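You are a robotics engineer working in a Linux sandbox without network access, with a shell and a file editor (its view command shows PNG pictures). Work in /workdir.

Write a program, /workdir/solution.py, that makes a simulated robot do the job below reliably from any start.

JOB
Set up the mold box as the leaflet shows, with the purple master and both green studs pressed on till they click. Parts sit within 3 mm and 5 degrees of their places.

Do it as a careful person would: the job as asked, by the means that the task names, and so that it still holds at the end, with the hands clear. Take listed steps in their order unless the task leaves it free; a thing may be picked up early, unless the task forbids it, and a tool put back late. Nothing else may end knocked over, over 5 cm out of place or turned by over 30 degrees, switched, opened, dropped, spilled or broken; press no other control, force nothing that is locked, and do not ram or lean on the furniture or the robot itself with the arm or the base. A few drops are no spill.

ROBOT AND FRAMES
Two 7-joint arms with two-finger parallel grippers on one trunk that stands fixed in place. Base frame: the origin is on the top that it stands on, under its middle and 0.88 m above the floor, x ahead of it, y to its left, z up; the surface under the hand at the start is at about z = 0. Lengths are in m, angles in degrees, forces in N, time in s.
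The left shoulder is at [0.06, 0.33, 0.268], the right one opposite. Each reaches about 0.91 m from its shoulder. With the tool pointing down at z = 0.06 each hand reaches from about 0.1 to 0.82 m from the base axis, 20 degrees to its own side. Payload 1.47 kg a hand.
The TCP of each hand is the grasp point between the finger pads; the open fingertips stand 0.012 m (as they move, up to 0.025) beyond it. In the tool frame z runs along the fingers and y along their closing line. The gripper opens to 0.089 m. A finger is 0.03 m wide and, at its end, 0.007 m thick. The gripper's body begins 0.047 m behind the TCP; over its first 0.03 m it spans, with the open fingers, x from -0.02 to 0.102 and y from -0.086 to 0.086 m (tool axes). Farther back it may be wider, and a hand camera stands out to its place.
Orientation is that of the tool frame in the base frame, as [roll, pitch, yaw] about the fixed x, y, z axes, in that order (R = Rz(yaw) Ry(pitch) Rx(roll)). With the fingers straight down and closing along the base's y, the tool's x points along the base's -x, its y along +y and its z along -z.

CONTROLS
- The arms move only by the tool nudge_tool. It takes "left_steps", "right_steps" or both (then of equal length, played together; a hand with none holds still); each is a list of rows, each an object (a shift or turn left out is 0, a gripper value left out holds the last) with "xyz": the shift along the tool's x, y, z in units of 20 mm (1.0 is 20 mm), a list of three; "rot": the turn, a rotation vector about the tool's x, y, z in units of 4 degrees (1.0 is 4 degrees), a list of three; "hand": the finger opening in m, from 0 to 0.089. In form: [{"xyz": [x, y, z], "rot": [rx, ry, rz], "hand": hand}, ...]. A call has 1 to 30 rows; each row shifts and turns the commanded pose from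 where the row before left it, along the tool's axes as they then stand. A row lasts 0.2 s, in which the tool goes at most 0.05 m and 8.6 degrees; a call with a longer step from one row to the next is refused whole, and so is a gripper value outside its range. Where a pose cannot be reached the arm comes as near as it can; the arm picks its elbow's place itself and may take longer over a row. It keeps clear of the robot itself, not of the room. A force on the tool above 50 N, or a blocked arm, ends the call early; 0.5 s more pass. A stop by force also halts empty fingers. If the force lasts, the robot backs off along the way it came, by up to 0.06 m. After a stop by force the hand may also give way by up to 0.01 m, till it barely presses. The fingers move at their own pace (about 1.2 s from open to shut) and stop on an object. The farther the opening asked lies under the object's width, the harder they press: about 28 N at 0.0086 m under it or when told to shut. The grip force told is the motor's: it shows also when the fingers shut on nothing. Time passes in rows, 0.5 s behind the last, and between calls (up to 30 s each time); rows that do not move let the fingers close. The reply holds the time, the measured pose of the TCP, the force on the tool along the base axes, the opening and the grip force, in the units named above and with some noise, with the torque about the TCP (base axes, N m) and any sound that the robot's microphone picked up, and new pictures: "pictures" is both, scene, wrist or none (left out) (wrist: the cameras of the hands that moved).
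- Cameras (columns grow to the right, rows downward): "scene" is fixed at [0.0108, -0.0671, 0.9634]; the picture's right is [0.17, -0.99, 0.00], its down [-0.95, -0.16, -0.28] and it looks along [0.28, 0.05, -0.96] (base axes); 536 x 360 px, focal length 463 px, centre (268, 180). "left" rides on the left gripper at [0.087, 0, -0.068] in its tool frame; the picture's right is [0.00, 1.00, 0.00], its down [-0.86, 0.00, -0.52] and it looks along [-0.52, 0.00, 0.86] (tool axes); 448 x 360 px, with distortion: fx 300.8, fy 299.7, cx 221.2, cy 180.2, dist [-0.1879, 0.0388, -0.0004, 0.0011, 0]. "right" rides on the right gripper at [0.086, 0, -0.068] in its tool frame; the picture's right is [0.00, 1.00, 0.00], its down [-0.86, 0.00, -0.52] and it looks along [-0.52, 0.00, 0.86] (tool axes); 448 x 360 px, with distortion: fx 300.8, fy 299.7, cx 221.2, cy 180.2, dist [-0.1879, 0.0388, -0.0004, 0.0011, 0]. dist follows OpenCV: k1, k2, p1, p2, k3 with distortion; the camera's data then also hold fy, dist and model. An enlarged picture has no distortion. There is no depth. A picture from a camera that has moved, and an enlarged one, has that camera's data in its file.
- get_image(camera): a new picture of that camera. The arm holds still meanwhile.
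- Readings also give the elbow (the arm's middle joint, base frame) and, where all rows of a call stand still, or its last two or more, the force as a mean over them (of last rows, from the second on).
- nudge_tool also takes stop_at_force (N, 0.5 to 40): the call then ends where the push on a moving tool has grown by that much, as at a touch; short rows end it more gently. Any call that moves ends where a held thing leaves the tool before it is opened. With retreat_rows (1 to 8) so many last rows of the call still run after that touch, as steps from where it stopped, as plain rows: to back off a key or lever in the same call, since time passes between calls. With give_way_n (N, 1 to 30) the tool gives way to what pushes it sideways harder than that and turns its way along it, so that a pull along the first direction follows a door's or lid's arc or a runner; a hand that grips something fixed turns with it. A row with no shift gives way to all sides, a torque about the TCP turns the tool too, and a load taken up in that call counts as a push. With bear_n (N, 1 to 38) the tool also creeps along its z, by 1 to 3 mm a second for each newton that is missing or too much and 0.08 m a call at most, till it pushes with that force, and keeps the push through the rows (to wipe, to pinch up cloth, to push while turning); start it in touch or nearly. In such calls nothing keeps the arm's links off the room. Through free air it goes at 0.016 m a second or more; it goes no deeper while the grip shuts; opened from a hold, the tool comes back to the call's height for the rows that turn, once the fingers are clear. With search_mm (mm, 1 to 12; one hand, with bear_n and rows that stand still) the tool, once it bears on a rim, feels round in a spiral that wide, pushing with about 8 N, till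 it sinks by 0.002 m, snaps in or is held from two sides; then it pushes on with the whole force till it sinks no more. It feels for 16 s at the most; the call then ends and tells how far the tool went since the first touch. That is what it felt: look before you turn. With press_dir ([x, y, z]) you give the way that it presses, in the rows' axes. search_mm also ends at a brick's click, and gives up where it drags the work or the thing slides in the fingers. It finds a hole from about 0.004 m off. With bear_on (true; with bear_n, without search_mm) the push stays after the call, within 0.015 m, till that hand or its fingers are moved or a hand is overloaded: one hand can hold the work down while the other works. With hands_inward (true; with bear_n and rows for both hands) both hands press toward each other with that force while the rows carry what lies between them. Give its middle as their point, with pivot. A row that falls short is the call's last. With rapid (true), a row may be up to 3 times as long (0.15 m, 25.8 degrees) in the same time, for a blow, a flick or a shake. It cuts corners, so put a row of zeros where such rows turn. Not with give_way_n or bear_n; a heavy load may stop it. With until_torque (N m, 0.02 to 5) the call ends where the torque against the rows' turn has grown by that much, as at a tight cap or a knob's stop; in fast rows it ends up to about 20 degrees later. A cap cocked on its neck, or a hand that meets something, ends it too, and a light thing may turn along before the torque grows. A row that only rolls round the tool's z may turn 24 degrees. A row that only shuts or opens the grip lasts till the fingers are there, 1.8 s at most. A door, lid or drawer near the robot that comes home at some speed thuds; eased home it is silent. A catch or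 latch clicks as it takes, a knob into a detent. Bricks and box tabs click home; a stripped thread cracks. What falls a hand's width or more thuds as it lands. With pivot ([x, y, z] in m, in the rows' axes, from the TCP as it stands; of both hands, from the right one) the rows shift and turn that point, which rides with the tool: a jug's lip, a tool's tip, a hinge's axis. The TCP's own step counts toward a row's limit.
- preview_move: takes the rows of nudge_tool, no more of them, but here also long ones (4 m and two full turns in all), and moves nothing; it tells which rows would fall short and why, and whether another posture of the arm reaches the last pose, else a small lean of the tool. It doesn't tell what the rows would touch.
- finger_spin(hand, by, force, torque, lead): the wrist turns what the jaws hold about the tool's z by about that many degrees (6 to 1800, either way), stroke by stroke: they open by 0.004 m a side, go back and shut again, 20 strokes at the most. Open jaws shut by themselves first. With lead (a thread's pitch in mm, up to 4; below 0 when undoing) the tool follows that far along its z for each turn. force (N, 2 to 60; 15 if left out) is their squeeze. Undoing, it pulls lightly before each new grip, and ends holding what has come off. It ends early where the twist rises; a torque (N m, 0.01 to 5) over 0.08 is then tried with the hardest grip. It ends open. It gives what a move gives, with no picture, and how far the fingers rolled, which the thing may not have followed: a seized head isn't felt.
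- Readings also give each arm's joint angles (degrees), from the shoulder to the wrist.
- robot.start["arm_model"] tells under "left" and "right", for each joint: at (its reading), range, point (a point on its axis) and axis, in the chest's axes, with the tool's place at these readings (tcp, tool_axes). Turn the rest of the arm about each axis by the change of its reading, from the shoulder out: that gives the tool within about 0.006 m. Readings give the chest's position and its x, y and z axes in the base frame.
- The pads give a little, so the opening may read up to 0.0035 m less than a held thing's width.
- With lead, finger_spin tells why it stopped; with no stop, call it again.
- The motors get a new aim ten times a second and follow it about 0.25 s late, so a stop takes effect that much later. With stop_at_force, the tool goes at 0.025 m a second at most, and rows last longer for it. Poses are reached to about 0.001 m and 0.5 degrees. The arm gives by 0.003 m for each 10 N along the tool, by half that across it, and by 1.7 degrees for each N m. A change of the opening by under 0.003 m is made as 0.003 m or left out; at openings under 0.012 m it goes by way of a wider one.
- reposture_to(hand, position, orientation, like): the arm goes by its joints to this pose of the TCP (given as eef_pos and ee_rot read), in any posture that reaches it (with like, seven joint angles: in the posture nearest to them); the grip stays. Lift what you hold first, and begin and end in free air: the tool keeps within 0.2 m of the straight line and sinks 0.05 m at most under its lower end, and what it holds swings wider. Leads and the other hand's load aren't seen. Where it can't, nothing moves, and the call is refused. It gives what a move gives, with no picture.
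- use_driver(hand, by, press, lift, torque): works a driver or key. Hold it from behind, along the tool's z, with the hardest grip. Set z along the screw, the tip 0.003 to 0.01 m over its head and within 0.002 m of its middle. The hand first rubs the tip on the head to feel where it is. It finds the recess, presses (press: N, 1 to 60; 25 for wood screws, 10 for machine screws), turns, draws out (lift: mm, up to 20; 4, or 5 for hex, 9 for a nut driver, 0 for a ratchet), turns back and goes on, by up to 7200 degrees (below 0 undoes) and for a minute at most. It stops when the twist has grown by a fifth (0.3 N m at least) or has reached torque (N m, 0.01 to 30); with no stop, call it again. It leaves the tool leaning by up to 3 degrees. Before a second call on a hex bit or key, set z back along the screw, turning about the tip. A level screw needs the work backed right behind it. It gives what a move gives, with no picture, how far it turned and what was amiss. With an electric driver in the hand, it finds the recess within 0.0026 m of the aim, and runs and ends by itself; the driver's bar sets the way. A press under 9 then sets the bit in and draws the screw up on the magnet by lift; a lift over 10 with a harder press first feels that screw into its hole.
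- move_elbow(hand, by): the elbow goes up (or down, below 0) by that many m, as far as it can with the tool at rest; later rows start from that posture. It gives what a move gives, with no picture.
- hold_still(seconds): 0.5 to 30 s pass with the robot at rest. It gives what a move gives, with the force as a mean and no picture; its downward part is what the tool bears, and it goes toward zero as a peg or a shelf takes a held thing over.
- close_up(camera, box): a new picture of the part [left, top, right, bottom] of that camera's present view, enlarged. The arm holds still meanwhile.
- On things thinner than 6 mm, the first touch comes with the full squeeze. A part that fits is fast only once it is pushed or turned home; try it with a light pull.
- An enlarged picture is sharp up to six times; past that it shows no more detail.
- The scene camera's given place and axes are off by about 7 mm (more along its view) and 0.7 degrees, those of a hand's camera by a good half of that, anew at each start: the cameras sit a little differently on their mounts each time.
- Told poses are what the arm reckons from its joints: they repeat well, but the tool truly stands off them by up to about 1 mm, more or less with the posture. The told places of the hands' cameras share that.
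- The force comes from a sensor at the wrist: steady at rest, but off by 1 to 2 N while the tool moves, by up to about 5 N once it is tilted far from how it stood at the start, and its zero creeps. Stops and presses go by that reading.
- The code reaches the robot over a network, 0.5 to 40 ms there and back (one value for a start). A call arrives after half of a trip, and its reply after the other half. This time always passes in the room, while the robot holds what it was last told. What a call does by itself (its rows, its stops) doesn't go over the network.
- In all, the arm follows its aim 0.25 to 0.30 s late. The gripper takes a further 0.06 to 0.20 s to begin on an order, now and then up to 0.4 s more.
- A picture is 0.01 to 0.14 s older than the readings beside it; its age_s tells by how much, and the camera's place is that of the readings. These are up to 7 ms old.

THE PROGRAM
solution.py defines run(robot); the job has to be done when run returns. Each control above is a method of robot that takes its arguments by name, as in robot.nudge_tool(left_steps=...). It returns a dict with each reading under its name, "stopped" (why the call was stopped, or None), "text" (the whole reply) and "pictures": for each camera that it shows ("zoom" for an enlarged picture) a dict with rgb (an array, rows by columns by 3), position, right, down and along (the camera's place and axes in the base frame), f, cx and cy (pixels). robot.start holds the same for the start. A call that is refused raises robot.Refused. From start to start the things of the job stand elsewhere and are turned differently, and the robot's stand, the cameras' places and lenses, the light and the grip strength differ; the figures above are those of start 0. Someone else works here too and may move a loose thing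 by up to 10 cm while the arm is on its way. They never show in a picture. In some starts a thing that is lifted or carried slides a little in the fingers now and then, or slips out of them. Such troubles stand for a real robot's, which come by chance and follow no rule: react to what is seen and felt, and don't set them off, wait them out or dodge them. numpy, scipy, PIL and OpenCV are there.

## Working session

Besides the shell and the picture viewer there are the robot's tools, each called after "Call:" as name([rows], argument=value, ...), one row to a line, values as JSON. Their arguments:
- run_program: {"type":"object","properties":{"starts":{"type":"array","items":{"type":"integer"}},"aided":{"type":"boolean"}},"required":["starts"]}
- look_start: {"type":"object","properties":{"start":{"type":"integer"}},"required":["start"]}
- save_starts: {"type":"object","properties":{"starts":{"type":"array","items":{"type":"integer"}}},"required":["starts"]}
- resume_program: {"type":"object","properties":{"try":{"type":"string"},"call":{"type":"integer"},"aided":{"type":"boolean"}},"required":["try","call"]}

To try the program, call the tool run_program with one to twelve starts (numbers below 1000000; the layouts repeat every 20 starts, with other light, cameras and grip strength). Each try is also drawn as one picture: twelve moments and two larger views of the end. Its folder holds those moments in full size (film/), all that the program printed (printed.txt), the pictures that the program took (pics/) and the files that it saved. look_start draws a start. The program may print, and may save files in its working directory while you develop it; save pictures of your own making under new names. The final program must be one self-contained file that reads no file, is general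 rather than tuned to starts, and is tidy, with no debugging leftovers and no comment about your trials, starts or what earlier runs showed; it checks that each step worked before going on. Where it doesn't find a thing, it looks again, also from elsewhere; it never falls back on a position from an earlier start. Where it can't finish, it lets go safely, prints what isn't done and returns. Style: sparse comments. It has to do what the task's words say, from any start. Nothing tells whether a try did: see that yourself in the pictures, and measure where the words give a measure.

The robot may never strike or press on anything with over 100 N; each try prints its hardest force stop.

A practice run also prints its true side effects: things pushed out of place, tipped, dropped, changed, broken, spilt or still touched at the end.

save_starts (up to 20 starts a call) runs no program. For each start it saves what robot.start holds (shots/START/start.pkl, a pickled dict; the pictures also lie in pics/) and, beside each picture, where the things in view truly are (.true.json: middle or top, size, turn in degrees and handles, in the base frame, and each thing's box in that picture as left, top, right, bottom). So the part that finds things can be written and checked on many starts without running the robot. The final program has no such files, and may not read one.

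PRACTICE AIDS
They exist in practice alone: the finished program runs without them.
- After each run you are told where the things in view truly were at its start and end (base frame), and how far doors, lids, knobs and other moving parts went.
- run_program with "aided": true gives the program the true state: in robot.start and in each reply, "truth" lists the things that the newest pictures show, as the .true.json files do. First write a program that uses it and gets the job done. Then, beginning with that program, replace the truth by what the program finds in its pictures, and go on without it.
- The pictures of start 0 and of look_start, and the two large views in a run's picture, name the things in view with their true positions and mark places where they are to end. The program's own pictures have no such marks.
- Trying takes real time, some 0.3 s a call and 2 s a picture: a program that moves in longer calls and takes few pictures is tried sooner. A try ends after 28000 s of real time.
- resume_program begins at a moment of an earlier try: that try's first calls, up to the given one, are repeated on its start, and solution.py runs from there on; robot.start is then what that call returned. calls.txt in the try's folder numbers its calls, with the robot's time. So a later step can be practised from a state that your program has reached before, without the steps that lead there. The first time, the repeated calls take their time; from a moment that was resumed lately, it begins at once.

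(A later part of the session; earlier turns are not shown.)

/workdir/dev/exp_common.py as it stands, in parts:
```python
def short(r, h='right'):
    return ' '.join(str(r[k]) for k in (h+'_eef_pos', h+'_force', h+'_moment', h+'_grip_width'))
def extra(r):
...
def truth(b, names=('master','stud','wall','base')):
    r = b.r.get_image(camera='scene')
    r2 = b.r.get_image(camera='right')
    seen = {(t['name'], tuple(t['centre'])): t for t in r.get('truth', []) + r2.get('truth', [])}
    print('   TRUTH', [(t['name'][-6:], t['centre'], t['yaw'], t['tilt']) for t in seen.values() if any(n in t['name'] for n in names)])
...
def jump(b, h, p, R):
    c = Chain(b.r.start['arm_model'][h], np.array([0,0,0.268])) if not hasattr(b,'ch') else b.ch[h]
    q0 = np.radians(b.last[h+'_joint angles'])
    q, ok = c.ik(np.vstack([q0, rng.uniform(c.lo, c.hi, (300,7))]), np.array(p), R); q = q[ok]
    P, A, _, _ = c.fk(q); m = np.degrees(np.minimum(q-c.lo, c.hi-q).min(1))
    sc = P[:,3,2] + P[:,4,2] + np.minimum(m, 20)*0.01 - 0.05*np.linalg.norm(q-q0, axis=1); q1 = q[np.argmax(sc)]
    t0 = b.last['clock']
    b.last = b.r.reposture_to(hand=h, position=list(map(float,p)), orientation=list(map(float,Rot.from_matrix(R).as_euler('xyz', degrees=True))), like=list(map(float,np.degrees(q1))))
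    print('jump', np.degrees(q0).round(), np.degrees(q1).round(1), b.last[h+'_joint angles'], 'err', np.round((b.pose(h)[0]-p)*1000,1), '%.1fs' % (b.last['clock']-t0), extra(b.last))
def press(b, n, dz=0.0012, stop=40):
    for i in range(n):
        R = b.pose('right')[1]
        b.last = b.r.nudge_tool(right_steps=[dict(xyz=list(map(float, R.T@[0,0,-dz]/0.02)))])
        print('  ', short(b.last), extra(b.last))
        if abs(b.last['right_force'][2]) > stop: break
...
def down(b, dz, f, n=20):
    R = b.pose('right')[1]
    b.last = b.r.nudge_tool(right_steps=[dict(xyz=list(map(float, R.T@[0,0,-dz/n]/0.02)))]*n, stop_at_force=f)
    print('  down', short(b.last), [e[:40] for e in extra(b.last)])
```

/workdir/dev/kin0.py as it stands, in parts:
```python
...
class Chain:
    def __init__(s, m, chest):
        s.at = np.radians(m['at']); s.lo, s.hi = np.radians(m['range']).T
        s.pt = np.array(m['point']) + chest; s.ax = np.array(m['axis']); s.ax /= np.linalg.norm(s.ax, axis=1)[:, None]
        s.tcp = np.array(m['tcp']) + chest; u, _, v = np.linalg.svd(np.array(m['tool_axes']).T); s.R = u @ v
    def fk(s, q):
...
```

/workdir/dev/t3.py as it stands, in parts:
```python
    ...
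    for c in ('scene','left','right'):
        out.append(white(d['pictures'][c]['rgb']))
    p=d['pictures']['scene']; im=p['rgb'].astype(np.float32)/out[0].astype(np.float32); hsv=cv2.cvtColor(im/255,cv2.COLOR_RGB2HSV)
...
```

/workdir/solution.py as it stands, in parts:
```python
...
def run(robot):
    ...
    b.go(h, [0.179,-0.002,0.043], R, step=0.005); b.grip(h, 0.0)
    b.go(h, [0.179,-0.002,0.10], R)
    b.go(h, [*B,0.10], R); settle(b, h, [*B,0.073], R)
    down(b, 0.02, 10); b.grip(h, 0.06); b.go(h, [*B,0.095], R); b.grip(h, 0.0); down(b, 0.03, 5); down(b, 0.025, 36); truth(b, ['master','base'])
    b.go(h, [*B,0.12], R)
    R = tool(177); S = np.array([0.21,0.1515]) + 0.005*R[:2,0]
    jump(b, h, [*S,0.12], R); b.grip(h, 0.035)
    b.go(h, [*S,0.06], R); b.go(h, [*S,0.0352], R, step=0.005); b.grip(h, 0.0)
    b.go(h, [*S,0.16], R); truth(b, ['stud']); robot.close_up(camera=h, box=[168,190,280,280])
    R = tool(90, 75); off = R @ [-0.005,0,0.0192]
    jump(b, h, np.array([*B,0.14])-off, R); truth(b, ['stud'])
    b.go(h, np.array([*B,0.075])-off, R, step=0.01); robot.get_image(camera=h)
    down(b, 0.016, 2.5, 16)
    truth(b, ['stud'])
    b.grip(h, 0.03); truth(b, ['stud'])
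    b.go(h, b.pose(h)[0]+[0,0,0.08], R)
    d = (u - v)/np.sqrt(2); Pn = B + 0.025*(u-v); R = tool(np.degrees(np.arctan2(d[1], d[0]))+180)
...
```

```bash
cd /workdir; cat > dev/truth.py <<'E'
import json,glob,numpy as np
def things(n):
    th={}
    for m in (n%20,n%20+20):
        for f in glob.glob(f'/workdir/shots/{m}/pics/*.true.json'):
            for t in json.load(open(f))['things']:
                th[(t['name'],tuple(np.round(t['centre'],2)))]=t
    return list(th.values())
def board(n):
    th=things(n)
    b=np.mean([t['centre'][:2] for t in th if t['name']=='blue wall'],0); o=np.mean([t['centre'][:2] for t in th if t['name']=='orange wall'],0)
    d=b-o; yaw=np.arctan2(d[1],d[0])-np.arctan2(0.45,-0.034)
    c=(b+o)/2+0.003*np.array([np.cos(yaw),np.sin(yaw)])
    return c,np.degrees(yaw)
E
python3 - <<'E'
import sys; sys.path.insert(0,'/workdir/dev')
from truth import *
rows={}
for n in range(20):
    c,y=board(n); print(n,c.round(3),round(y,1),end=' | ')
    for t in things(n):
        if any(k in t['name'] for k in('wall','stud','master','grooved')): continue
        rows.setdefault(t['name'],[]).append([*(np.array(t['centre'])-[*c,0]),t.get('yaw',0),*t.get('size',[0,0,0])])
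    L=[t for t in things(n) if 'leaflet' in t['name']][0]; print((np.array(L['centre'][:2])-c).round(3),L['yaw'],L['size'])
for k,v in rows.items():
    v=np.array(v); print(k,len(v),v.min(0).round(3),v.max(0).round(3))
E
```

```text
0 [0.273 0.029] -1.8 | [ 0.222 -0.089] -90.0 [0.42, 0.193, 0.265]
1 [0.26  0.113] -1.7 | [ 0.231 -0.073] -91.0 [0.42, 0.193, 0.265]
2 [ 0.285 -0.007] -0.0 | [ 0.223 -0.072] -90.0 [0.42, 0.193, 0.265]
3 [0.256 0.046] 1.9 | [ 0.233 -0.06 ] -88.0 [0.42, 0.193, 0.265]
4 [ 0.235 -0.01 ] 0.0 | [ 0.251 -0.068] -90.0 [0.42, 0.193, 0.265]
5 [0.276 0.111] 0.3 | [ 0.236 -0.074] -89.0 [0.42, 0.193, 0.265]
6 [0.271 0.002] -0.6 | [ 0.238 -0.083] -91.0 [0.42, 0.193, 0.265]
7 [ 0.285 -0.01 ] -0.0 | [ 0.232 -0.063] -88.0 [0.42, 0.193, 0.265]
8 [0.281 0.041] 0.4 | [ 0.226 -0.064] -90.0 [0.42, 0.193, 0.265]
9 [0.273 0.01 ] -0.6 | [ 0.244 -0.07 ] -92.0 [0.42, 0.193, 0.265]
10 [0.274 0.011] -2.0 | [ 0.242 -0.078] -91.0 [0.42, 0.193, 0.265]
11 [0.27  0.095] -2.3 | [ 0.228 -0.069] -89.0 [0.42, 0.193, 0.265]
12 [ 0.254 -0.045] 4.7 | [ 0.25 -0.07] -92.0 [0.42, 0.193, 0.265]
13 [0.264 0.066] 2.7 | [ 0.255 -0.086] -87.0 [0.42, 0.193, 0.265]
14 [0.28 0.1 ] -0.6 | [ 0.248 -0.07 ] -87.0 [0.42, 0.193, 0.265]
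15 [0.275 0.049] -1.1 | [ 0.245 -0.062] -88.0 [0.42, 0.193, 0.265]
16 [0.235 0.09 ] 0.0 | [ 0.225 -0.049] -90.0 [0.42, 0.193, 0.265]
17 [0.259 0.112] -2.0 | [ 0.266 -0.067] -89.0 [0.42, 0.193, 0.265]
18 [ 0.285 -0.01 ] -0.0 | [ 0.22 -0.06] -90.0 [0.42, 0.193, 0.265]
19 [0.235 0.04 ] 0.0 | [ 0.22 -0.06] -90.0 [0.42, 0.193, 0.265]
paint shaker rubber cup 20 [0.168 0.201 0.082 0.    0.    0.    0.   ] [0.199 0.24  0.082 0.    0.    0.    0.   ]
paint shaker plug 20 [ 3.88e-01  1.21e-01  2.40e-01 -9.00e+01  3.60e-02  4.00e-02  4.30e-02] [ 4.19e-01  1.60e-01  2.40e-01 -9.00e+01  3.60e-02  4.00e-02  4.30e-02]
paint shaker 18 [ 1.68e-01  2.01e-01  3.50e-02 -9.00e+01  1.14e-01  1.14e-01  7.00e-02] [ 1.99e-01  2.40e-01  3.50e-02 -9.00e+01  1.14e-01  1.14e-01  7.00e-02]
paint shaker cord 17 [0.342 0.138 0.062 0.    0.    0.    0.   ] [0.373 0.177 0.062 0.    0.    0.    0.   ]
mold box leaflet 20 [ 2.20e-01 -8.90e-02  1.33e-01 -9.20e+01  4.20e-01  1.93e-01  2.65e-01] [ 2.66e-01 -4.90e-02  1.33e-01 -8.70e+01  4.20e-01  1.93e-01  2.65e-01]
resin stirrer head 11 [0.111 0.421 0.299 0.    0.    0.    0.   ] [0.138 0.46  0.299 0.    0.    0.    0.   ]
ultraviolet lamp 19 [ 1.33e-01 -4.49e-01  4.80e-02 -9.00e+01  2.24e-01  1.84e-01  9.50e-02] [ 1.64e-01 -4.10e-01  4.80e-02 -9.00e+01  2.24e-01  1.84e-01  9.50e-02]
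resin stirrer paddle 8 [0.063 0.421 0.184 0.    0.    0.    0.   ] [0.092 0.46  0.184 0.    0.    0.    0.   ]
ultraviolet lamp start button 17 [ 0.083 -0.514  0.1    0.     0.     0.     0.   ] [ 0.114 -0.475  0.1    0.     0.     0.     0.   ]
ultraviolet lamp tray 17 [ 0.09  -0.449  0.019  0.     0.     0.     0.   ] [ 0.121 -0.41   0.019  0.     0.     0.     0.   ]
mold making board 15 [-0.0e+00 -0.0e+00  1.0e-02 -9.2e+01  5.8e-01  2.0e-01  2.0e-02] [ 0.0e+00  1.0e-03  1.0e-02 -8.5e+01  5.8e-01  2.0e-01  2.0e-02]
resin stirrer plug 4 [ 3.88e-01  3.34e-01  2.40e-01 -9.00e+01  3.60e-02  4.00e-02  4.30e-02] [ 4.14e-01  3.60e-01  2.40e-01 -9.00e+01  3.60e-02  4.00e-02  4.30e-02]
ultraviolet lamp plug 3 [ 3.88e-01 -5.19e-01  2.40e-01 -9.00e+01  3.60e-02  4.00e-02  4.30e-02] [ 3.98e-01 -5.10e-01  2.40e-01 -9.00e+01  3.60e-02  4.00e-02  4.30e-02]
coaster mold 1 [ 9.70e-02 -6.53e-01  1.00e-02 -1.80e+02  1.04e-01  1.04e-01  2.00e-02] [ 9.70e-02 -6.53e-01  1.00e-02 -1.80e+02  1.04e-01  1.04e-01  2.00e-02]
felt wiping block 3 [ 2.38e-01 -6.19e-01  1.70e-02 -9.00e+01  6.00e-02  4.00e-02  3.40e-02] [ 2.48e-01 -6.10e-01  1.70e-02 -9.00e+01  6.00e-02  4.00e-02  3.40e-02]
resin pendant 1 [-5.20e-02 -6.13e-01  4.00e-03  1.80e+02  4.00e-02  4.00e-02  7.00e-03] [-5.20e-02 -6.13e-01  4.00e-03  1.80e+02  4.00e-02  4.00e-02  7.00e-03]
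ultraviolet lamp cord 5 [ 0.34  -0.496  0.061  0.     0.     0.     0.   ] [ 0.351 -0.487  0.061  0.     0.     0.     0.   ]
resin stirrer power switch 3 [0.128 0.382 0.035 0.    0.    0.    0.   ] [0.143 0.402 0.035 0.    0.    0.    0.   ]
resin stirrer cord 1 [0.358 0.35  0.061 0.    0.    0.    0.   ] [0.358 0.35  0.061 0.    0.    0.    0.   ]
```

```bash
mkdir -p /workdir/dev/src; cd /workdir/dev/src; df -h /workdir | tail -1
cat > 1_geometry.py <<'E'
"""Sets up the mold box: master, both studs, blue walls, orange walls, in the leaflet's order."""
import itertools
import math

import cv2
import numpy as np
from scipy.optimize import least_squares
from scipy.sparse.csgraph import dijkstra
from scipy.spatial.transform import Rotation

BOARD_HALF = np.array([0.1, 0.29])
BOARD_TOP = 0.009
BASE_HALF = 0.066
BASE_HEIGHT = 0.017
GROOVE_DEPTH = 0.005
PIN_HEIGHT = 0.009
CLUTTER_TOP = 0.078
HALF = {'master': (0.019, 0.019, 0.014), 'stud': (0.007, 0.007, 0.009),
        'blue': (0.06, 0.003, 0.027), 'orange': (0.06, 0.003, 0.027)}
WALLS = ('blue', 'orange')
# In the base's frame: origin in the middle of its top, x toward a blue dot.
DOTS = np.array([[0.055, 0, 0], [0, 0.055, 0], [-0.055, 0, 0], [0, -0.055, 0]])
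STUD_PINS = ((0.025, -0.025), (-0.025, 0.025))
GROOVES = {'blue': ((0.04, 0, 90), (-0.04, 0, 90)), 'orange': ((0, 0.04, 0), (0, -0.04, 0))}
CAMERA = np.array([0.087, 0, -0.068])


class Setback(Exception):
    """A step went wrong and may be tried again."""


class GiveUp(Exception):
    """The job cannot be finished."""


def turn(axis, degrees):
    return Rotation.from_euler(axis, degrees, degrees=True).as_matrix()


def pose(p=(0, 0, 0), R=np.eye(3)):
    T = np.eye(4)
    T[:3, :3], T[:3, 3] = R, p
    return T


def level(x, y, z, yaw=0.0):
    return pose((x, y, z), turn('z', yaw))


def nudged(values):
    return pose(values[:3], Rotation.from_rotvec(values[3:]).as_matrix())


def moved(T, shift):
    return pose(T[:3, 3] + shift, T[:3, :3])


def at_height(T, z):
    return pose((T[0, 3], T[1, 3], z), T[:3, :3])


def carry(T, points):
    return np.asarray(points) @ T[:3, :3].T + T[:3, 3]


def azimuth(v):
    return math.degrees(math.atan2(v[1], v[0]))


def tilt_of(T):
    return math.degrees(math.acos(np.clip(T[2, 2], -1, 1)))


def wrap(degrees, period=360):
    return (degrees + period / 2) % period - period / 2


def tool_at(point, heading, tilt=0.0, offset=(0, 0, 0)):
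    """Tool pose that has `offset` at `point`; the camera faces `heading` and rises with `tilt`."""
    R = turn('z', heading + 180) @ turn('y', tilt) @ np.diag([-1.0, 1.0, -1.0])
    return pose(np.asarray(point) - R @ offset, R)


def tip_reach(opening):
    return -0.0299 + math.sqrt(0.055 ** 2 - (opening / 2 - 0.009) ** 2)


def finger_spheres(opening):
    tip, side, rows = tip_reach(opening), opening / 2, []
    for back, r, n in ((0.0035, 0.0035, 5), (0.011, 0.005, 4), (0.02, 0.006, 3), (0.03, 0.007, 3), (0.04, 0.009, 2)):
        rows += [(x, side + r, tip - back, r) for x in np.linspace(r - 0.015, 0.015 - r, n)]
    for x in (-0.007, 0.007):
        rows += [(x, side + 0.013, tip - 0.048, 0.012), (x, side + 0.024, tip - 0.061, 0.013),
                 (x, 0.6 * side + 0.035, -0.065, 0.016)]
    return np.vstack([rows, np.multiply(rows, [1, -1, 1, 1])])


BODY_SPHERES = np.array([[0, 0.022, -0.077, 0.031], [0, -0.022, -0.077, 0.031], [0, 0, -0.115, 0.048],
                         [-0.035, 0, -0.1, 0.028], [0.088, 0, -0.075, 0.028], [0.055, 0, -0.1, 0.025]])


def solid(T, half, rounding=0.0):
    return T, np.array(half, float), rounding


def block(frame, x, y, z):
    low, high = np.transpose([x, y, z])
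    return solid(frame @ pose((low + high) / 2), (high - low) / 2)


def post(x, y, top, radius):
    return solid(pose((x, y, top / 2)), (radius, radius, top / 2), radius)


def distance(solids, points):
    """Signed distance from each point to the nearest of some boxes with rounded upright edges."""
    if not solids:
        return np.ones(points.shape[:-1])
    frames, half, rounding = (np.array(column) for column in zip(*solids))
    axes = frames[:, :3, :3]
    local = (points.reshape(-1, 3) @ np.hstack(axes)).reshape(-1, len(solids), 3)
    q = np.abs(local - np.einsum('sj,sjk->sk', frames[:, :3, 3], axes)) - half
    x, y, z = q[..., 0] + rounding, q[..., 1] + rounding, q[..., 2]
    side = np.hypot(np.maximum(x, 0), np.maximum(y, 0)) + np.minimum(np.maximum(x, y), 0) - rounding
    d = np.hypot(np.maximum(side, 0), np.maximum(z, 0)) + np.minimum(np.maximum(side, z), 0)
    return d.min(1).reshape(points.shape[:-1])


def room_solids(board):
    """Keep-out zones for the robot's stand and for what stands round the board."""
    here = pose((board[0, 3], board[1, 3], 0))
    leaflet = here @ pose((0.115, -0.07, 0), turn('y', 36))
    return [post(0, 0, 1.2, 0.03), post(0, 0, 0.07, 0.057),
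            block(pose(), (0, 0.062), (-0.022, 0.022), (0, 0.125)),
            block(pose(), (-0.1, 0.1), (-0.13, 0.13), (0.78, 1.2)),
            post(0.06, 0.33, 0.25, 0.066), post(0.06, -0.33, 0.25, 0.066),
            block(leaflet, (0, 0.2), (-0.235, 0.235), (0, 0.335)),
            solid(here @ pose((0.183, 0.22, 0.045)), (0.07, 0.077, 0.045), 0.055),
            block(here, (0.04, 0.27), (-0.58, -0.297), (0, 0.103)),
            block(here, (0.005, 0.1), (-0.5, -0.36), (0, 0.04)),
            block(here, (0.0, 0.3), (0.35, 0.6), (0, 0.05)),
            block(here, (0.03, 0.3), (0.38, 0.6), (0, 0.395)),
            block(here, (-1, 1), (0.522, 1), (-1, 2)), block(here, (0.385, 1), (-2, 2), (-1, 2))]


def outline_points(kind):
    """Points whose convex hull is the part, about its middle, with z toward its top."""
    x, y, z = HALF[kind]
    if kind in WALLS:
        return np.array(list(itertools.product((-x, x), (-y, y), (-z, z))))
    edge = 0.004 if kind == 'master' else 0.006
    arc = np.linspace(0, np.pi / 2, 7)
    rings = [(x, -z)] + list(zip(x - edge + edge * np.cos(arc), z - edge + edge * np.sin(arc)))
    around = np.linspace(0, 2 * np.pi, 40, endpoint=False)
    return np.array([(r * math.cos(a), r * math.sin(a), h) for r, h in rings for a in around])


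OUTLINES = {kind: outline_points(kind) for kind in HALF}


class Part:
    def __init__(self, kind, T):
        self.kind, self.T, self.seat = kind, T, None

    @property
    def p(self):
        return self.T[:3, 3]

    @property
    def bottom(self):
        return carry(self.T, OUTLINES[self.kind])[:, 2].min()

    def solid(self):
        return solid(self.T, HALF[self.kind], 0 if self.kind in WALLS else HALF[self.kind][0])

    def spheres(self):
        if self.kind in WALLS:
            return np.array([(x, 0, z, 0.009) for x in np.linspace(-0.053, 0.053, 6) for z in (-0.02, 0.02)])
        return np.array([(0, 0, 0, 1.15 * max(HALF[self.kind]))])


E
cat > 2_arm.py <<'E'
def spin(axis, angles):
    K = np.cross(np.eye(3), axis)
    return np.eye(3) + np.sin(angles)[:, None, None] * K + (1 - np.cos(angles))[:, None, None] * (K @ K)


class Chain:
    """Kinematics of one arm, for many postures at once."""

    def __init__(self, model, chest):
        self.at = np.radians(model['at'])
        self.low, self.high = np.radians(model['range']).T
        self.points = carry(chest, model['point'])
        self.axes = np.array(model['axis']) @ chest[:3, :3].T
        self.axes /= np.linalg.norm(self.axes, axis=1, keepdims=True)
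        self.tool = chest @ pose(model['tcp'], Rotation.from_matrix(np.transpose(model['tool_axes'])).as_matrix())

    def forward(self, q):
        R, t = np.eye(3)[None], np.zeros((len(q), 3))
        points, axes = np.empty((2, len(q), 7, 3))
        for i in range(7):
            points[:, i], axes[:, i] = R @ self.points[i] + t, R @ self.axes[i]
            R = R @ spin(self.axes[i], q[:, i] - self.at[i])
            t = points[:, i] - R @ self.points[i]
        T = np.tile(np.eye(4), (len(q), 1, 1))
        T[:, :3, :3], T[:, :3, 3] = R, t
        return points, axes, T @ self.tool

    def solve(self, q, goal, rounds):
        """Postures near q that reach the goals, and how freely the tool can move there (below 0: not reached)."""
        for _ in range(rounds):
            points, axes, T = self.forward(q)
            twist = Rotation.from_matrix(goal[:, :3, :3] @ T[:, :3, :3].transpose(0, 2, 1)).as_rotvec()
            error = np.hstack([goal[:, :3, 3] - T[:, :3, 3], 0.2 * twist])
            J = np.concatenate([np.cross(axes, T[:, None, :3, 3] - points), 0.2 * axes], 2)
            gram = J.transpose(0, 2, 1) @ J
            step = (J @ np.linalg.solve(gram + 1e-4 * np.eye(6), error[..., None]))[..., 0]
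            q = q + step / np.maximum(1, np.abs(step).max(1, keepdims=True) / 0.5)
        ease = np.sqrt(np.abs(np.linalg.eigvalsh(gram)[:, 0]))
        return q, np.where(np.linalg.norm(error, axis=1) < 5e-4, ease, -1)

    def margin(self, q):
        return np.degrees(np.minimum(q - self.low, self.high - q).min(1))

    def spheres(self, q, tool_spheres):
        """Centres and radii of spheres that cover the arm: three for the upper arm, ten more, then the tool's."""
        P, A, T = self.forward(q)
        shoulder, elbow, wrist = P[:, 1], P[:, 3], P[:, 4]
        along = A[:, 4] * np.sign(np.sum(A[:, 4] * (wrist - elbow), 1, keepdims=True))
        links = [(shoulder + t * (P[:, 2] - shoulder), 0.062) for t in (0, 0.33, 0.66, 1)]
        links += [(elbow, 0.078), ((elbow + wrist - 0.2 * along) / 2, 0.062), (wrist, 0.062)]
        links += [(wrist - d * along, 0.052) for d in (0.2, 0.135, 0.07)]
        links += [(T[:, :3, 3] - d * T[:, :3, 2], 0.05) for d in (0.16, 0.2, 0.245)]
        tool = tool_spheres[:, :3] @ T[:, :3, :3].transpose(0, 2, 1) + T[:, None, :3, 3]
        centres = np.concatenate([np.stack([c for c, _ in links], 1), tool], 1)
        return centres, np.r_[[r for _, r in links], tool_spheres[:, 3]]


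class Link:
    """The line to the robot; keeps the newest readings and counts the clicks heard."""

    def __init__(self, robot):
        self.robot, self.readings, self.clicks = robot, robot.start, 0

    def call(self, name, **arguments):
        try:
            reply = getattr(self.robot, name)(**arguments)
        except self.robot.Refused as refusal:
            raise Setback(f'{name} was refused: {refusal}') from None
        if 'left_eef_pos' in reply:
            self.readings = reply
        self.clicks += any(line.startswith('heard') and 'snap' in line for line in reply['text'].splitlines())
        return reply


class Arm:
    SEEDS = np.radians([[-30, -50, -60, 70, -120, 10, -170], [110, 50, 60, 165, 120, 110, 170]])

    def __init__(self, link, side):
        start = link.readings
        chest = pose(start['chest position'], Rotation.from_matrix(np.transpose(start['chest axes'])).as_matrix())
        self.link, self.side, self.chain = link, side, Chain(start['arm_model'][side], chest)
        self.aim = self.pose
        self.mount, self.gains, self.calibrated = pose(), None, False
        self.held, self.in_hand = None, None
        self.other, self.rest = None, self.joints
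        self.random = np.random.default_rng(1)

    def reading(self, name):
        return self.link.readings[f'{self.side}_{name}']

    @property
    def pose(self):
        return pose(self.reading('eef_pos'), turn('xyz', self.reading('ee_rot')))

    @property
    def joints(self):
        return np.radians(self.reading('joint angles'))

    @property
    def opening(self):
        return self.reading('grip_width')

    def tool_spheres(self, opening=None):
        rows = [BODY_SPHERES, finger_spheres(self.opening if opening is None else opening)]
        if self.held:
            load = self.held.spheres()
            rows.append(np.c_[carry(self.in_hand, load[:, :3]), load[:, 3]])
        return np.vstack(rows)

    def clearance(self, q, solids, tool_spheres, other_q):
        centres, radii = self.chain.spheres(q, tool_spheres)
        others, other_radii = self.other.chain.spheres(other_q[None], self.other.tool_spheres()[::3])
        room = distance(solids, centres[:, 2:]) - radii[2:]
        across = np.linalg.norm(centres[:, :, None] - others[0], axis=-1) - radii[:, None] - other_radii - 0.01
        own = np.linalg.norm(centres[:, 10:, None] - centres[:, None, :3], axis=-1) - radii[10:, None] - radii[:3]
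        return np.minimum.reduce([room.min(1), across.min((1, 2)), own.min((1, 2)) + 0.01])

    def postures(self, paths, solids, other_q, tries=14):
        """For each path of tool poses, the best posture to begin it in and that posture's merit."""
        goals = np.repeat(np.array(paths), tries, 0)
        seeds = self.random.uniform(*self.SEEDS, (len(goals), 7))
        seeds[::tries] = self.joints
        first, _ = self.chain.solve(seeds, goals[:, 0], 25)
        middle = (self.chain.low + self.chain.high) / 2
        q = first = (first - middle + np.pi) % (2 * np.pi) - np.pi + middle
        gap, margin, ease = np.full((3, len(q)), [[0.035], [25.0], [0.06]])
        for i in range(goals.shape[1]):
            q, freedom = self.chain.solve(q, goals[:, i], 6)
            gap = np.minimum(gap, self.clearance(q, solids, BODY_SPHERES, other_q))
            margin, ease = np.minimum(margin, self.chain.margin(q)), np.minimum(ease, freedom)
        merit = gap / 0.035 + margin / 50 + ease / 0.12 - 0.08 * np.linalg.norm(first - self.joints, axis=1)
        merit -= 0.5 * np.maximum(0, np.abs(first[:, 2]) - 1.2) + 0.5 * np.maximum(0, np.abs(first[:, 0] - 0.7) - 1.3)
        merit = np.where((gap > 0.003) & (margin > 6) & (ease > 0.015), merit, -np.inf).reshape(len(paths), tries)
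        best = merit.argmax(1) + tries * np.arange(len(paths))
        return first[best], merit.max(1)

    def route(self, goal, solids):
        """Postures to pass through, from a lazily checked random road map."""
        start, tool_spheres = self.joints, self.tool_spheres()

        def gap(q):
            return self.clearance(q, solids, tool_spheres, self.other.joints)

        need = min(0.015, gap(np.array([start, goal])).min() - 0.003)
        for count, spread in ((0, 0), (40, 0.25), (120, 0.5), (200, 0.9)):
            nodes = start + self.random.random((count, 1)) * (goal - start) + self.random.normal(0, spread, (count, 7))
            if count:
                nodes = nodes[(self.chain.margin(nodes) > 8) & (gap(nodes) > need + 0.01)]
            nodes = np.vstack([start, goal, nodes])
            cost = np.linalg.norm((nodes[:, None] - nodes) * [1.5, 2, 1.5, 1.5, 1, 1, 0.5], axis=-1) + 0.2
            checked = set()
            for _ in range(150):
                before = dijkstra(cost, indices=1, return_predecessors=True)[1]
                if before[0] < 0:
                    break
                way = [0]
                while way[-1] != 1:
                    way.append(before[way[-1]])
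                for a, b in zip(way, way[1:]):
                    steps = 3 + int(np.abs(nodes[a] - nodes[b]).max() / 0.06)
                    if (a, b) not in checked and gap(np.linspace(nodes[a], nodes[b], steps)).min() < need:
                        cost[a, b] = cost[b, a] = np.inf
                        break
                    checked.add((a, b))
                else:
                    return nodes[way]
        raise Setback(f'no free way for the {self.side} arm')

    def travel(self, goal, solids, T=None):
        way = self.route(goal, solids)
        stops = []
        for a, b in zip(way, way[1:]):
            legs = 1 + int(np.max(np.abs(b - a) / np.radians([45, 35, 45, 45, 70, 60, 130])))
            stops += list(np.linspace(a, b, legs + 1)[1:])
        poses = self.chain.forward(np.array(stops))[2]
        if T is not None:
            poses[-1] = T
        for q, target in zip(stops, poses):
            angles = Rotation.from_matrix(target[:3, :3]).as_euler('xyz', degrees=True)
            reply = self.link.call('reposture_to', hand=self.side, position=target[:3, 3].tolist(),
                                   orientation=angles.tolist(), like=np.degrees(q).tolist())
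            self.aim = self.pose if reply['stopped'] else target
            if reply['stopped'] or np.abs(self.joints - q).max() > 0.6:
                raise Setback(f"the {self.side} arm did not get there: {reply['stopped']}")

    def slide(self, T, step=0.03, stop=None):
        """Straight move. With `stop` it ends at a touch of that force, and tells whether it did."""
        while True:
            start = self.aim
            shift = T[:3, 3] - start[:3, 3]
            twist = Rotation.from_matrix(start[:3, :3].T @ T[:3, :3]).as_rotvec()
            count = max(1, math.ceil(np.linalg.norm(shift) / step), math.ceil(np.linalg.norm(twist) / 0.12))
            rows, aim = [], start
            for _ in range(min(count, 30)):
                local = aim[:3, :3].T @ shift / count
                rows.append({'xyz': (local / 0.02).tolist(), 'rot': (np.degrees(twist) / count / 4).tolist()})
                aim = aim @ nudged(np.r_[local, twist / count])
            guard = {'stop_at_force': stop} if stop else {}
            reply = self.link.call('nudge_tool', **{f'{self.side}_steps': rows}, **guard)
            self.aim = aim
            if reply['stopped']:
                if not stop or 'force' not in reply['stopped']:
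                    self.aim = self.pose
                    raise Setback(f"the {self.side} hand was stopped: {reply['stopped']}")
                done = (self.pose[:3, 3] - start[:3, 3]) @ shift / max(shift @ shift, 1e-9)
                self.aim = moved(aim, start[:3, 3] + done * shift - aim[:3, 3])
                return True
            if count <= 30:
                return False

    def go(self, T, step=0.03, stop=None):
        """Straight move that has to arrive."""
        touched = self.slide(T, step, stop)
        miss = T[:3, 3] - self.pose[:3, 3]
        if not touched and 0.0015 < np.linalg.norm(miss) < 0.015:
            self.aim = moved(self.aim, -miss)
            touched = self.slide(T, step, stop)
        if touched or np.linalg.norm(T[:3, 3] - self.pose[:3, 3]) > 0.004:
            raise Setback(f'the {self.side} hand ' + ('met something on its way' if touched else 'fell short'))

    def rise(self, z, step=0.03):
        if self.aim[2, 3] < z:
            self.slide(at_height(self.aim, z), step)

    def grip(self, opening):
        self.link.call('nudge_tool', **{f'{self.side}_steps': [{'hand': opening}]})

    def look(self, point=None, radius=None):
        """A picture of the hand's camera; with a point, enlarged round it."""
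        if point is None:
            picture = self.link.call('get_image', camera=self.side)['pictures'][self.side]
        else:
            lens = self.link.robot.start['pictures'][self.side]
            height, width = lens['rgb'].shape[:2]
            eye = self.pose @ pose(CAMERA, turn('y', -31.2) @ turn('z', 90)) @ self.mount
            local = carry(np.linalg.inv(eye), point)
            u, v = Lens(lens).pixels(local[None])[0]
            half_v = np.clip(lens['f'] * radius / local[2], height / 12, height / 2)
            half_u = half_v * width / height
            u, v = np.clip(u, half_u, width - half_u), np.clip(v, half_v, height - half_v)
            box = [int(round(x)) for x in (u - half_u, v - half_v, u + half_u, v + half_v)]
            picture = self.link.call('close_up', camera=self.side, box=box)['pictures']['zoom']
        if self.gains is None:
            self.gains = white_balance(picture['rgb'])
        return View(picture, self)


E
cat > 3_vision.py <<'E'
def white_balance(rgb):
    """Channel gains that make the table cloth grey."""
    pixels = cv2.blur(rgb, (3, 3)).reshape(-1, 3) + 1.0
    gains = np.ones(3)
    for limit in (0.3, 0.15, 0.1):
        shown = pixels * gains
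        top = shown.max(1)
        pale = (1 - shown.min(1) / top < limit) & (top > np.median(top)) & (pixels.max(1) < 250)
        if pale.sum() > 500:
            white = np.median(pixels[pale] / pixels[pale].mean(1, keepdims=True), 0)
            gains = 1 / white
    return gains


def colour_mask(rgb, kind):
    r, g, b = np.moveaxis(rgb / (rgb.max(-1, keepdims=True) + 6), -1, 0)
    if kind == 'master':
        return (np.minimum(r, b) - g > 0.11) & (b > 0.9 * r)
    if kind == 'stud':
        return g - np.maximum(r, b) > 0.13
    if kind == 'blue':
        return (b - r > 0.38) & (b - g > 0.2) & (g > 0.95 * r)
    if kind == 'orange':
        return (r - g > 0.44) & (r - b > 0.62)
    return (r - g > 0.1) & (r - g < 0.42) & (g - b > 0.13) & (r - b < 0.75)


class Lens:
    def __init__(self, picture):
        f = picture['f']
        self.K = np.array([[f, 0, picture['cx'] - 0.5], [0, picture.get('fy', f), picture['cy'] - 0.5], [0, 0, 1]])
        self.dist = np.array(picture.get('dist', np.zeros(5)), float)

    def pixels(self, local):
        k1, k2, p1, p2, k3 = self.dist
        x, y = np.moveaxis(local[..., :2] / np.maximum(local[..., 2:], 1e-3), -1, 0)
        rr = x * x + y * y
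        radial = 1 + rr * (k1 + rr * (k2 + rr * k3))
        bent = np.stack([x * radial + 2 * p1 * x * y + p2 * (rr + 2 * x * x),
                         y * radial + 2 * p2 * x * y + p1 * (rr + 2 * y * y)], -1)
        return bent * self.K[[0, 1], [0, 1]] + self.K[:2, 2]

    def rays(self, pixels):
        enough = (cv2.TERM_CRITERIA_COUNT, 20, 0)
        flat = cv2.undistortPointsIter(np.reshape(pixels, (-1, 1, 2)).astype(float), self.K, self.dist, None, None, enough)
        return np.c_[flat[:, 0], np.ones(len(flat))]


class View:
    """A hand camera's picture with its place in the room."""

    def __init__(self, picture, arm):
        self.arm, self.lens, self.tool = arm, Lens(picture), arm.pose
        self.rgb = cv2.GaussianBlur((picture['rgb'] * arm.gains).astype(np.float32), (0, 0), 0.7)
        axes = np.transpose([picture['right'], picture['down'], picture['along']])
        self.told = pose(picture['position'], Rotation.from_matrix(axes).as_matrix())
        free = np.zeros(self.rgb.shape[:2], np.uint8)
        free[3:-3, 3:-3] = 1
        spheres = finger_spheres(arm.opening)
        local = carry(np.linalg.inv(self.T) @ self.tool, spheres[:, :3])
        for (u, v), size in zip(self.lens.pixels(local), self.lens.K[0, 0] * (spheres[:, 3] + 0.002) / local[:, 2]):
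            cv2.circle(free, (int(np.clip(u, -9e3, 9e3)), int(np.clip(v, -9e3, 9e3))), int(size), 0, -1)
        self.free = free > 0

    @property
    def T(self):
        return self.told @ self.arm.mount

    @property
    def eye(self):
        return self.T[:3, 3]

    def pixels(self, points):
        return self.lens.pixels(carry(np.linalg.inv(self.T), points))

    def on_plane(self, pixels, z):
        rays = self.lens.rays(pixels) @ self.T[:3, :3].T
        return self.eye + rays * ((z - self.eye[2]) / np.minimum(rays[:, 2], -1e-3))[:, None]

    def from_above(self, centre, half, cell):
        """The picture laid onto the level plane through `centre`; rows run along x."""
        x, y = (centre[i] + np.arange(-half[i], half[i], cell) for i in (0, 1))
        grid = np.stack(np.broadcast_arrays(x[:, None], y[None], centre[2]), -1)
        where = np.clip(self.pixels(grid), -10, 9e3).astype(np.float32)
        seen = cv2.remap(self.free.astype(np.uint8), where, None, cv2.INTER_NEAREST) > 0
        return cv2.remap(self.rgb, where, None, cv2.INTER_LINEAR), seen, grid

    def blobs(self, kind, z):
        """Patches of a part's colour as (place at height z, area in square metres, outline in pixels)."""
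        mask = cv2.morphologyEx(colour_mask(self.rgb, kind).astype(np.uint8), cv2.MORPH_OPEN, np.ones((2, 2), np.uint8))
        found = []
        for contour in cv2.findContours(mask, cv2.RETR_EXTERNAL, cv2.CHAIN_APPROX_NONE)[0]:
            moments = cv2.moments(cv2.convexHull(contour))
            if moments['m00'] > 12:
                place = self.on_plane([moments['m10'] / moments['m00'], moments['m01'] / moments['m00']], z)[0]
                scale = carry(np.linalg.inv(self.T), place)[2] / self.lens.K[0, 0]
                found.append((place, moments['m00'] * scale ** 2, contour[:, 0] - 0.5))
        return found

    def tangents(self, outline, place, others):
        """Planes (normal, offset) through the camera that touch an outline where nothing hides it."""
        rays = self.lens.rays(outline)
        angles = np.radians(np.arange(3, 360, 7.5))
        ways = np.c_[np.cos(angles), np.sin(angles)]
        reach = ways @ rays[:, :2].T
        touch = reach.argmax(1)
        normals = np.c_[ways, -reach.max(1)] @ self.T[:3, :3].T
        normals /= np.linalg.norm(normals, axis=1, keepdims=True)
        u, v = np.round(outline[touch]).astype(int).T
        sights = rays[touch] @ self.T[:3, :3].T
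        ends = self.eye + sights * (sights @ (place - self.eye) / np.sum(sights ** 2, 1))[:, None]
        usable = self.free[v, u] & (sight_gap(self.eye, ends, others) > 0.0015)
        return np.c_[normals, normals @ self.eye][usable]


def sight_gap(eye, points, solids):
    """How near the lines of sight to some points pass the solids."""
    back = eye - points
    back /= np.linalg.norm(back, axis=1, keepdims=True)
    samples = points[:, None] + np.arange(0.006, 0.11, 0.003)[:, None] * back[:, None]
    return distance(solids, samples).min(1)


def fit_outline(kind, planes, place, slack):
    """Fits a pose place(x) to tangent planes; `slack` is the spread allowed for each x. Gives the pose and its misfit."""
    slack = np.array(slack)

    def misses(x):
        T = place(x * slack)
        return ((planes[:, :3] @ carry(T, OUTLINES[kind]).T).max(1) - planes[:, 3]) / 0.0004

    x = np.zeros(len(slack))
    for loss in ('soft_l1', 'cauchy'):
        x = least_squares(lambda x: np.r_[misses(x), x], x, loss=loss, x_scale=1.0, diff_step=None, max_nfev=40).x
    return place(x * slack), float(np.mean(np.log1p(misses(x) ** 2)))


def fit_round(kind, planes, centre, starts):
    """Best free pose of the master or a stud, from several starting directions of its axis."""
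    fits = [fit_outline(kind, planes, lambda x, R=R: pose(centre + x[:3], R @ turn('xy', x[3:])),
                        (0.03, 0.03, 0.015, 60, 60)) for R in starts]
    return sorted(fits, key=lambda fit: fit[1])


def fit_board(views):
    """Pose of the rectangle that covers the most wood."""
    cell, centre, half = 0.003, (0.27, 0.03, BOARD_TOP), (0.3, 0.55)
    layers = [view.from_above(centre, half, cell) for view in views]
    wood = sum(np.where(colour_mask(rgb, 'wood'), 1.0, -0.3) * seen for rgb, seen, _ in layers).astype(np.float32)
    middle, best = (half[1] / cell, half[0] / cell), (0, None)
    for yaw in np.arange(-20, 20.1, 0.5):
        M = cv2.getRotationMatrix2D(middle, -yaw, 1)
        cover = cv2.blur(cv2.warpAffine(wood, M, wood.shape[::-1]), tuple(int(round(2 * h / cell)) for h in BOARD_HALF[::-1]))
        row, column = np.unravel_index(cover.argmax(), cover.shape)
        if cover[row, column] > best[0]:
            x, y = turn('z', yaw)[:2, :2] @ [row * cell - half[0], column * cell - half[1]] + centre[:2]
            best = cover[row, column], level(x, y, 0, yaw)
    return best[1] if best[0] > 0.25 else None


def find_dots(view, centre, half):
    """The base's coloured dots near a point, as (0 for blue or 1 for orange, place, pixel)."""
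    cell = 0.0005
    rgb, seen, grid = view.from_above(centre, (half, half), cell)
    blueness = (rgb[..., 2] - rgb[..., 0]) / (rgb.max(-1) + 10)
    radius = np.hypot(*np.mgrid[-18:19, -18:19]) * cell
    disc, ring = radius < 0.0038, (radius > 0.0068) & (radius < 0.009)

    def mean(image, kernel):
        return cv2.filter2D(image, -1, (kernel / kernel.sum()).astype(np.float32))

    around = mean(blueness, ring)
    unrest = np.sqrt(np.maximum(mean(blueness ** 2, ring) - around ** 2, 0))
    plain = (np.abs(around) < 0.22) & (cv2.erode(seen.astype(np.uint8), (radius < 0.0065).astype(np.uint8)) > 0)
    dots = []
    for colour, sign in enumerate((1, -1)):
        contrast = sign * (mean(blueness, disc) - around)
        score = np.where(plain, contrast - 1.5 * unrest, 0)
        for row, column in np.argwhere((score > 0.08) & (score == cv2.dilate(score, np.ones((21, 21))))):
            if min(row, column, len(score) - 1 - row, len(score) - 1 - column) < 18:
                continue
            window = np.s_[row - 18:row + 19, column - 18:column + 19]
            share = sign * (blueness[window] - around[row, column]) / contrast[row, column]
            weight = np.clip(2 * share - 0.5, 0, 1) * (radius < 0.0072)
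            r, g, b = rgb[window][disc].mean(0)
            if 0.72 < weight.sum() * cell ** 2 / (np.pi * 0.005 ** 2) < 1.4 and min(r, b) * 0.95 < g < max(r, b):
                place = np.average(grid[window].reshape(-1, 3), 0, weight.ravel())
                dots.append((colour, place, view.pixels(place)))
    return dots


def match_dots(dots, prior):
    """The base pose that explains the most dots, and {dot index: pixel}. Two dots only count near the prior."""
    best = (1.0, None, None)
    for (i, a), (j, b) in itertools.permutations(itertools.product(range(4), dots), 2):
        seen, known = b[1] - a[1], DOTS[j] - DOTS[i]
        if i >= j or (i % 2, j % 2) != (a[0], b[0]) or abs(np.linalg.norm(seen) / np.linalg.norm(known) - 1) > 0.07:
            continue
        R = turn('z', azimuth(seen) - azimuth(known))
        T = pose((a[1] + b[1] - R @ (DOTS[i] + DOTS[j])) / 2, R)
        matched = {k: pixel for k, spot in enumerate(carry(T, DOTS)) for colour, place, pixel in dots
                   if colour == k % 2 and np.linalg.norm(place - spot) < 0.005}
        score = len(matched) - (1.5 if prior is None else min(1.5, np.linalg.norm(T[:2, 3] - prior[:2, 3]) / 0.012))
        if prior is not None and abs(wrap(azimuth(R[:, 0]) - azimuth(prior[:3, 0]))) > 90:
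            continue
        if score > best[0]:
            best = score, T, matched
    return best[1:]


def fit_base(sightings, guess, mount=None):
    """Base pose from dots seen in some views; with a mount, the camera's true seat on the hand is fitted too."""
    slack = np.r_[0.05, 0.05, 0.0004 if mount is not None else 0.002, 30, [0.004] * 3, [0.008] * 3]

    def unpack(x):
        x = x * slack[:len(x)]
        return guess @ level(*x[:4]), None if mount is None else nudged(x[4:])

    def misses(x):
        base, seat = unpack(x)
        errors = [x]
        for view, matched in sightings:
            eye = view.T if seat is None else view.told @ seat
            local = carry(np.linalg.inv(eye) @ base, DOTS[list(matched)])
            off = view.lens.pixels(local) - list(matched.values())
            errors.append((off * local[:, 2:] / view.lens.K[0, 0]).ravel() / 0.0002)
        return np.concatenate(errors)

    return unpack(least_squares(misses, np.zeros(4 if mount is None else 10), loss='soft_l1').x)


E
```

```text
/dev/vda        252G  1.6G   80G   2% /
```

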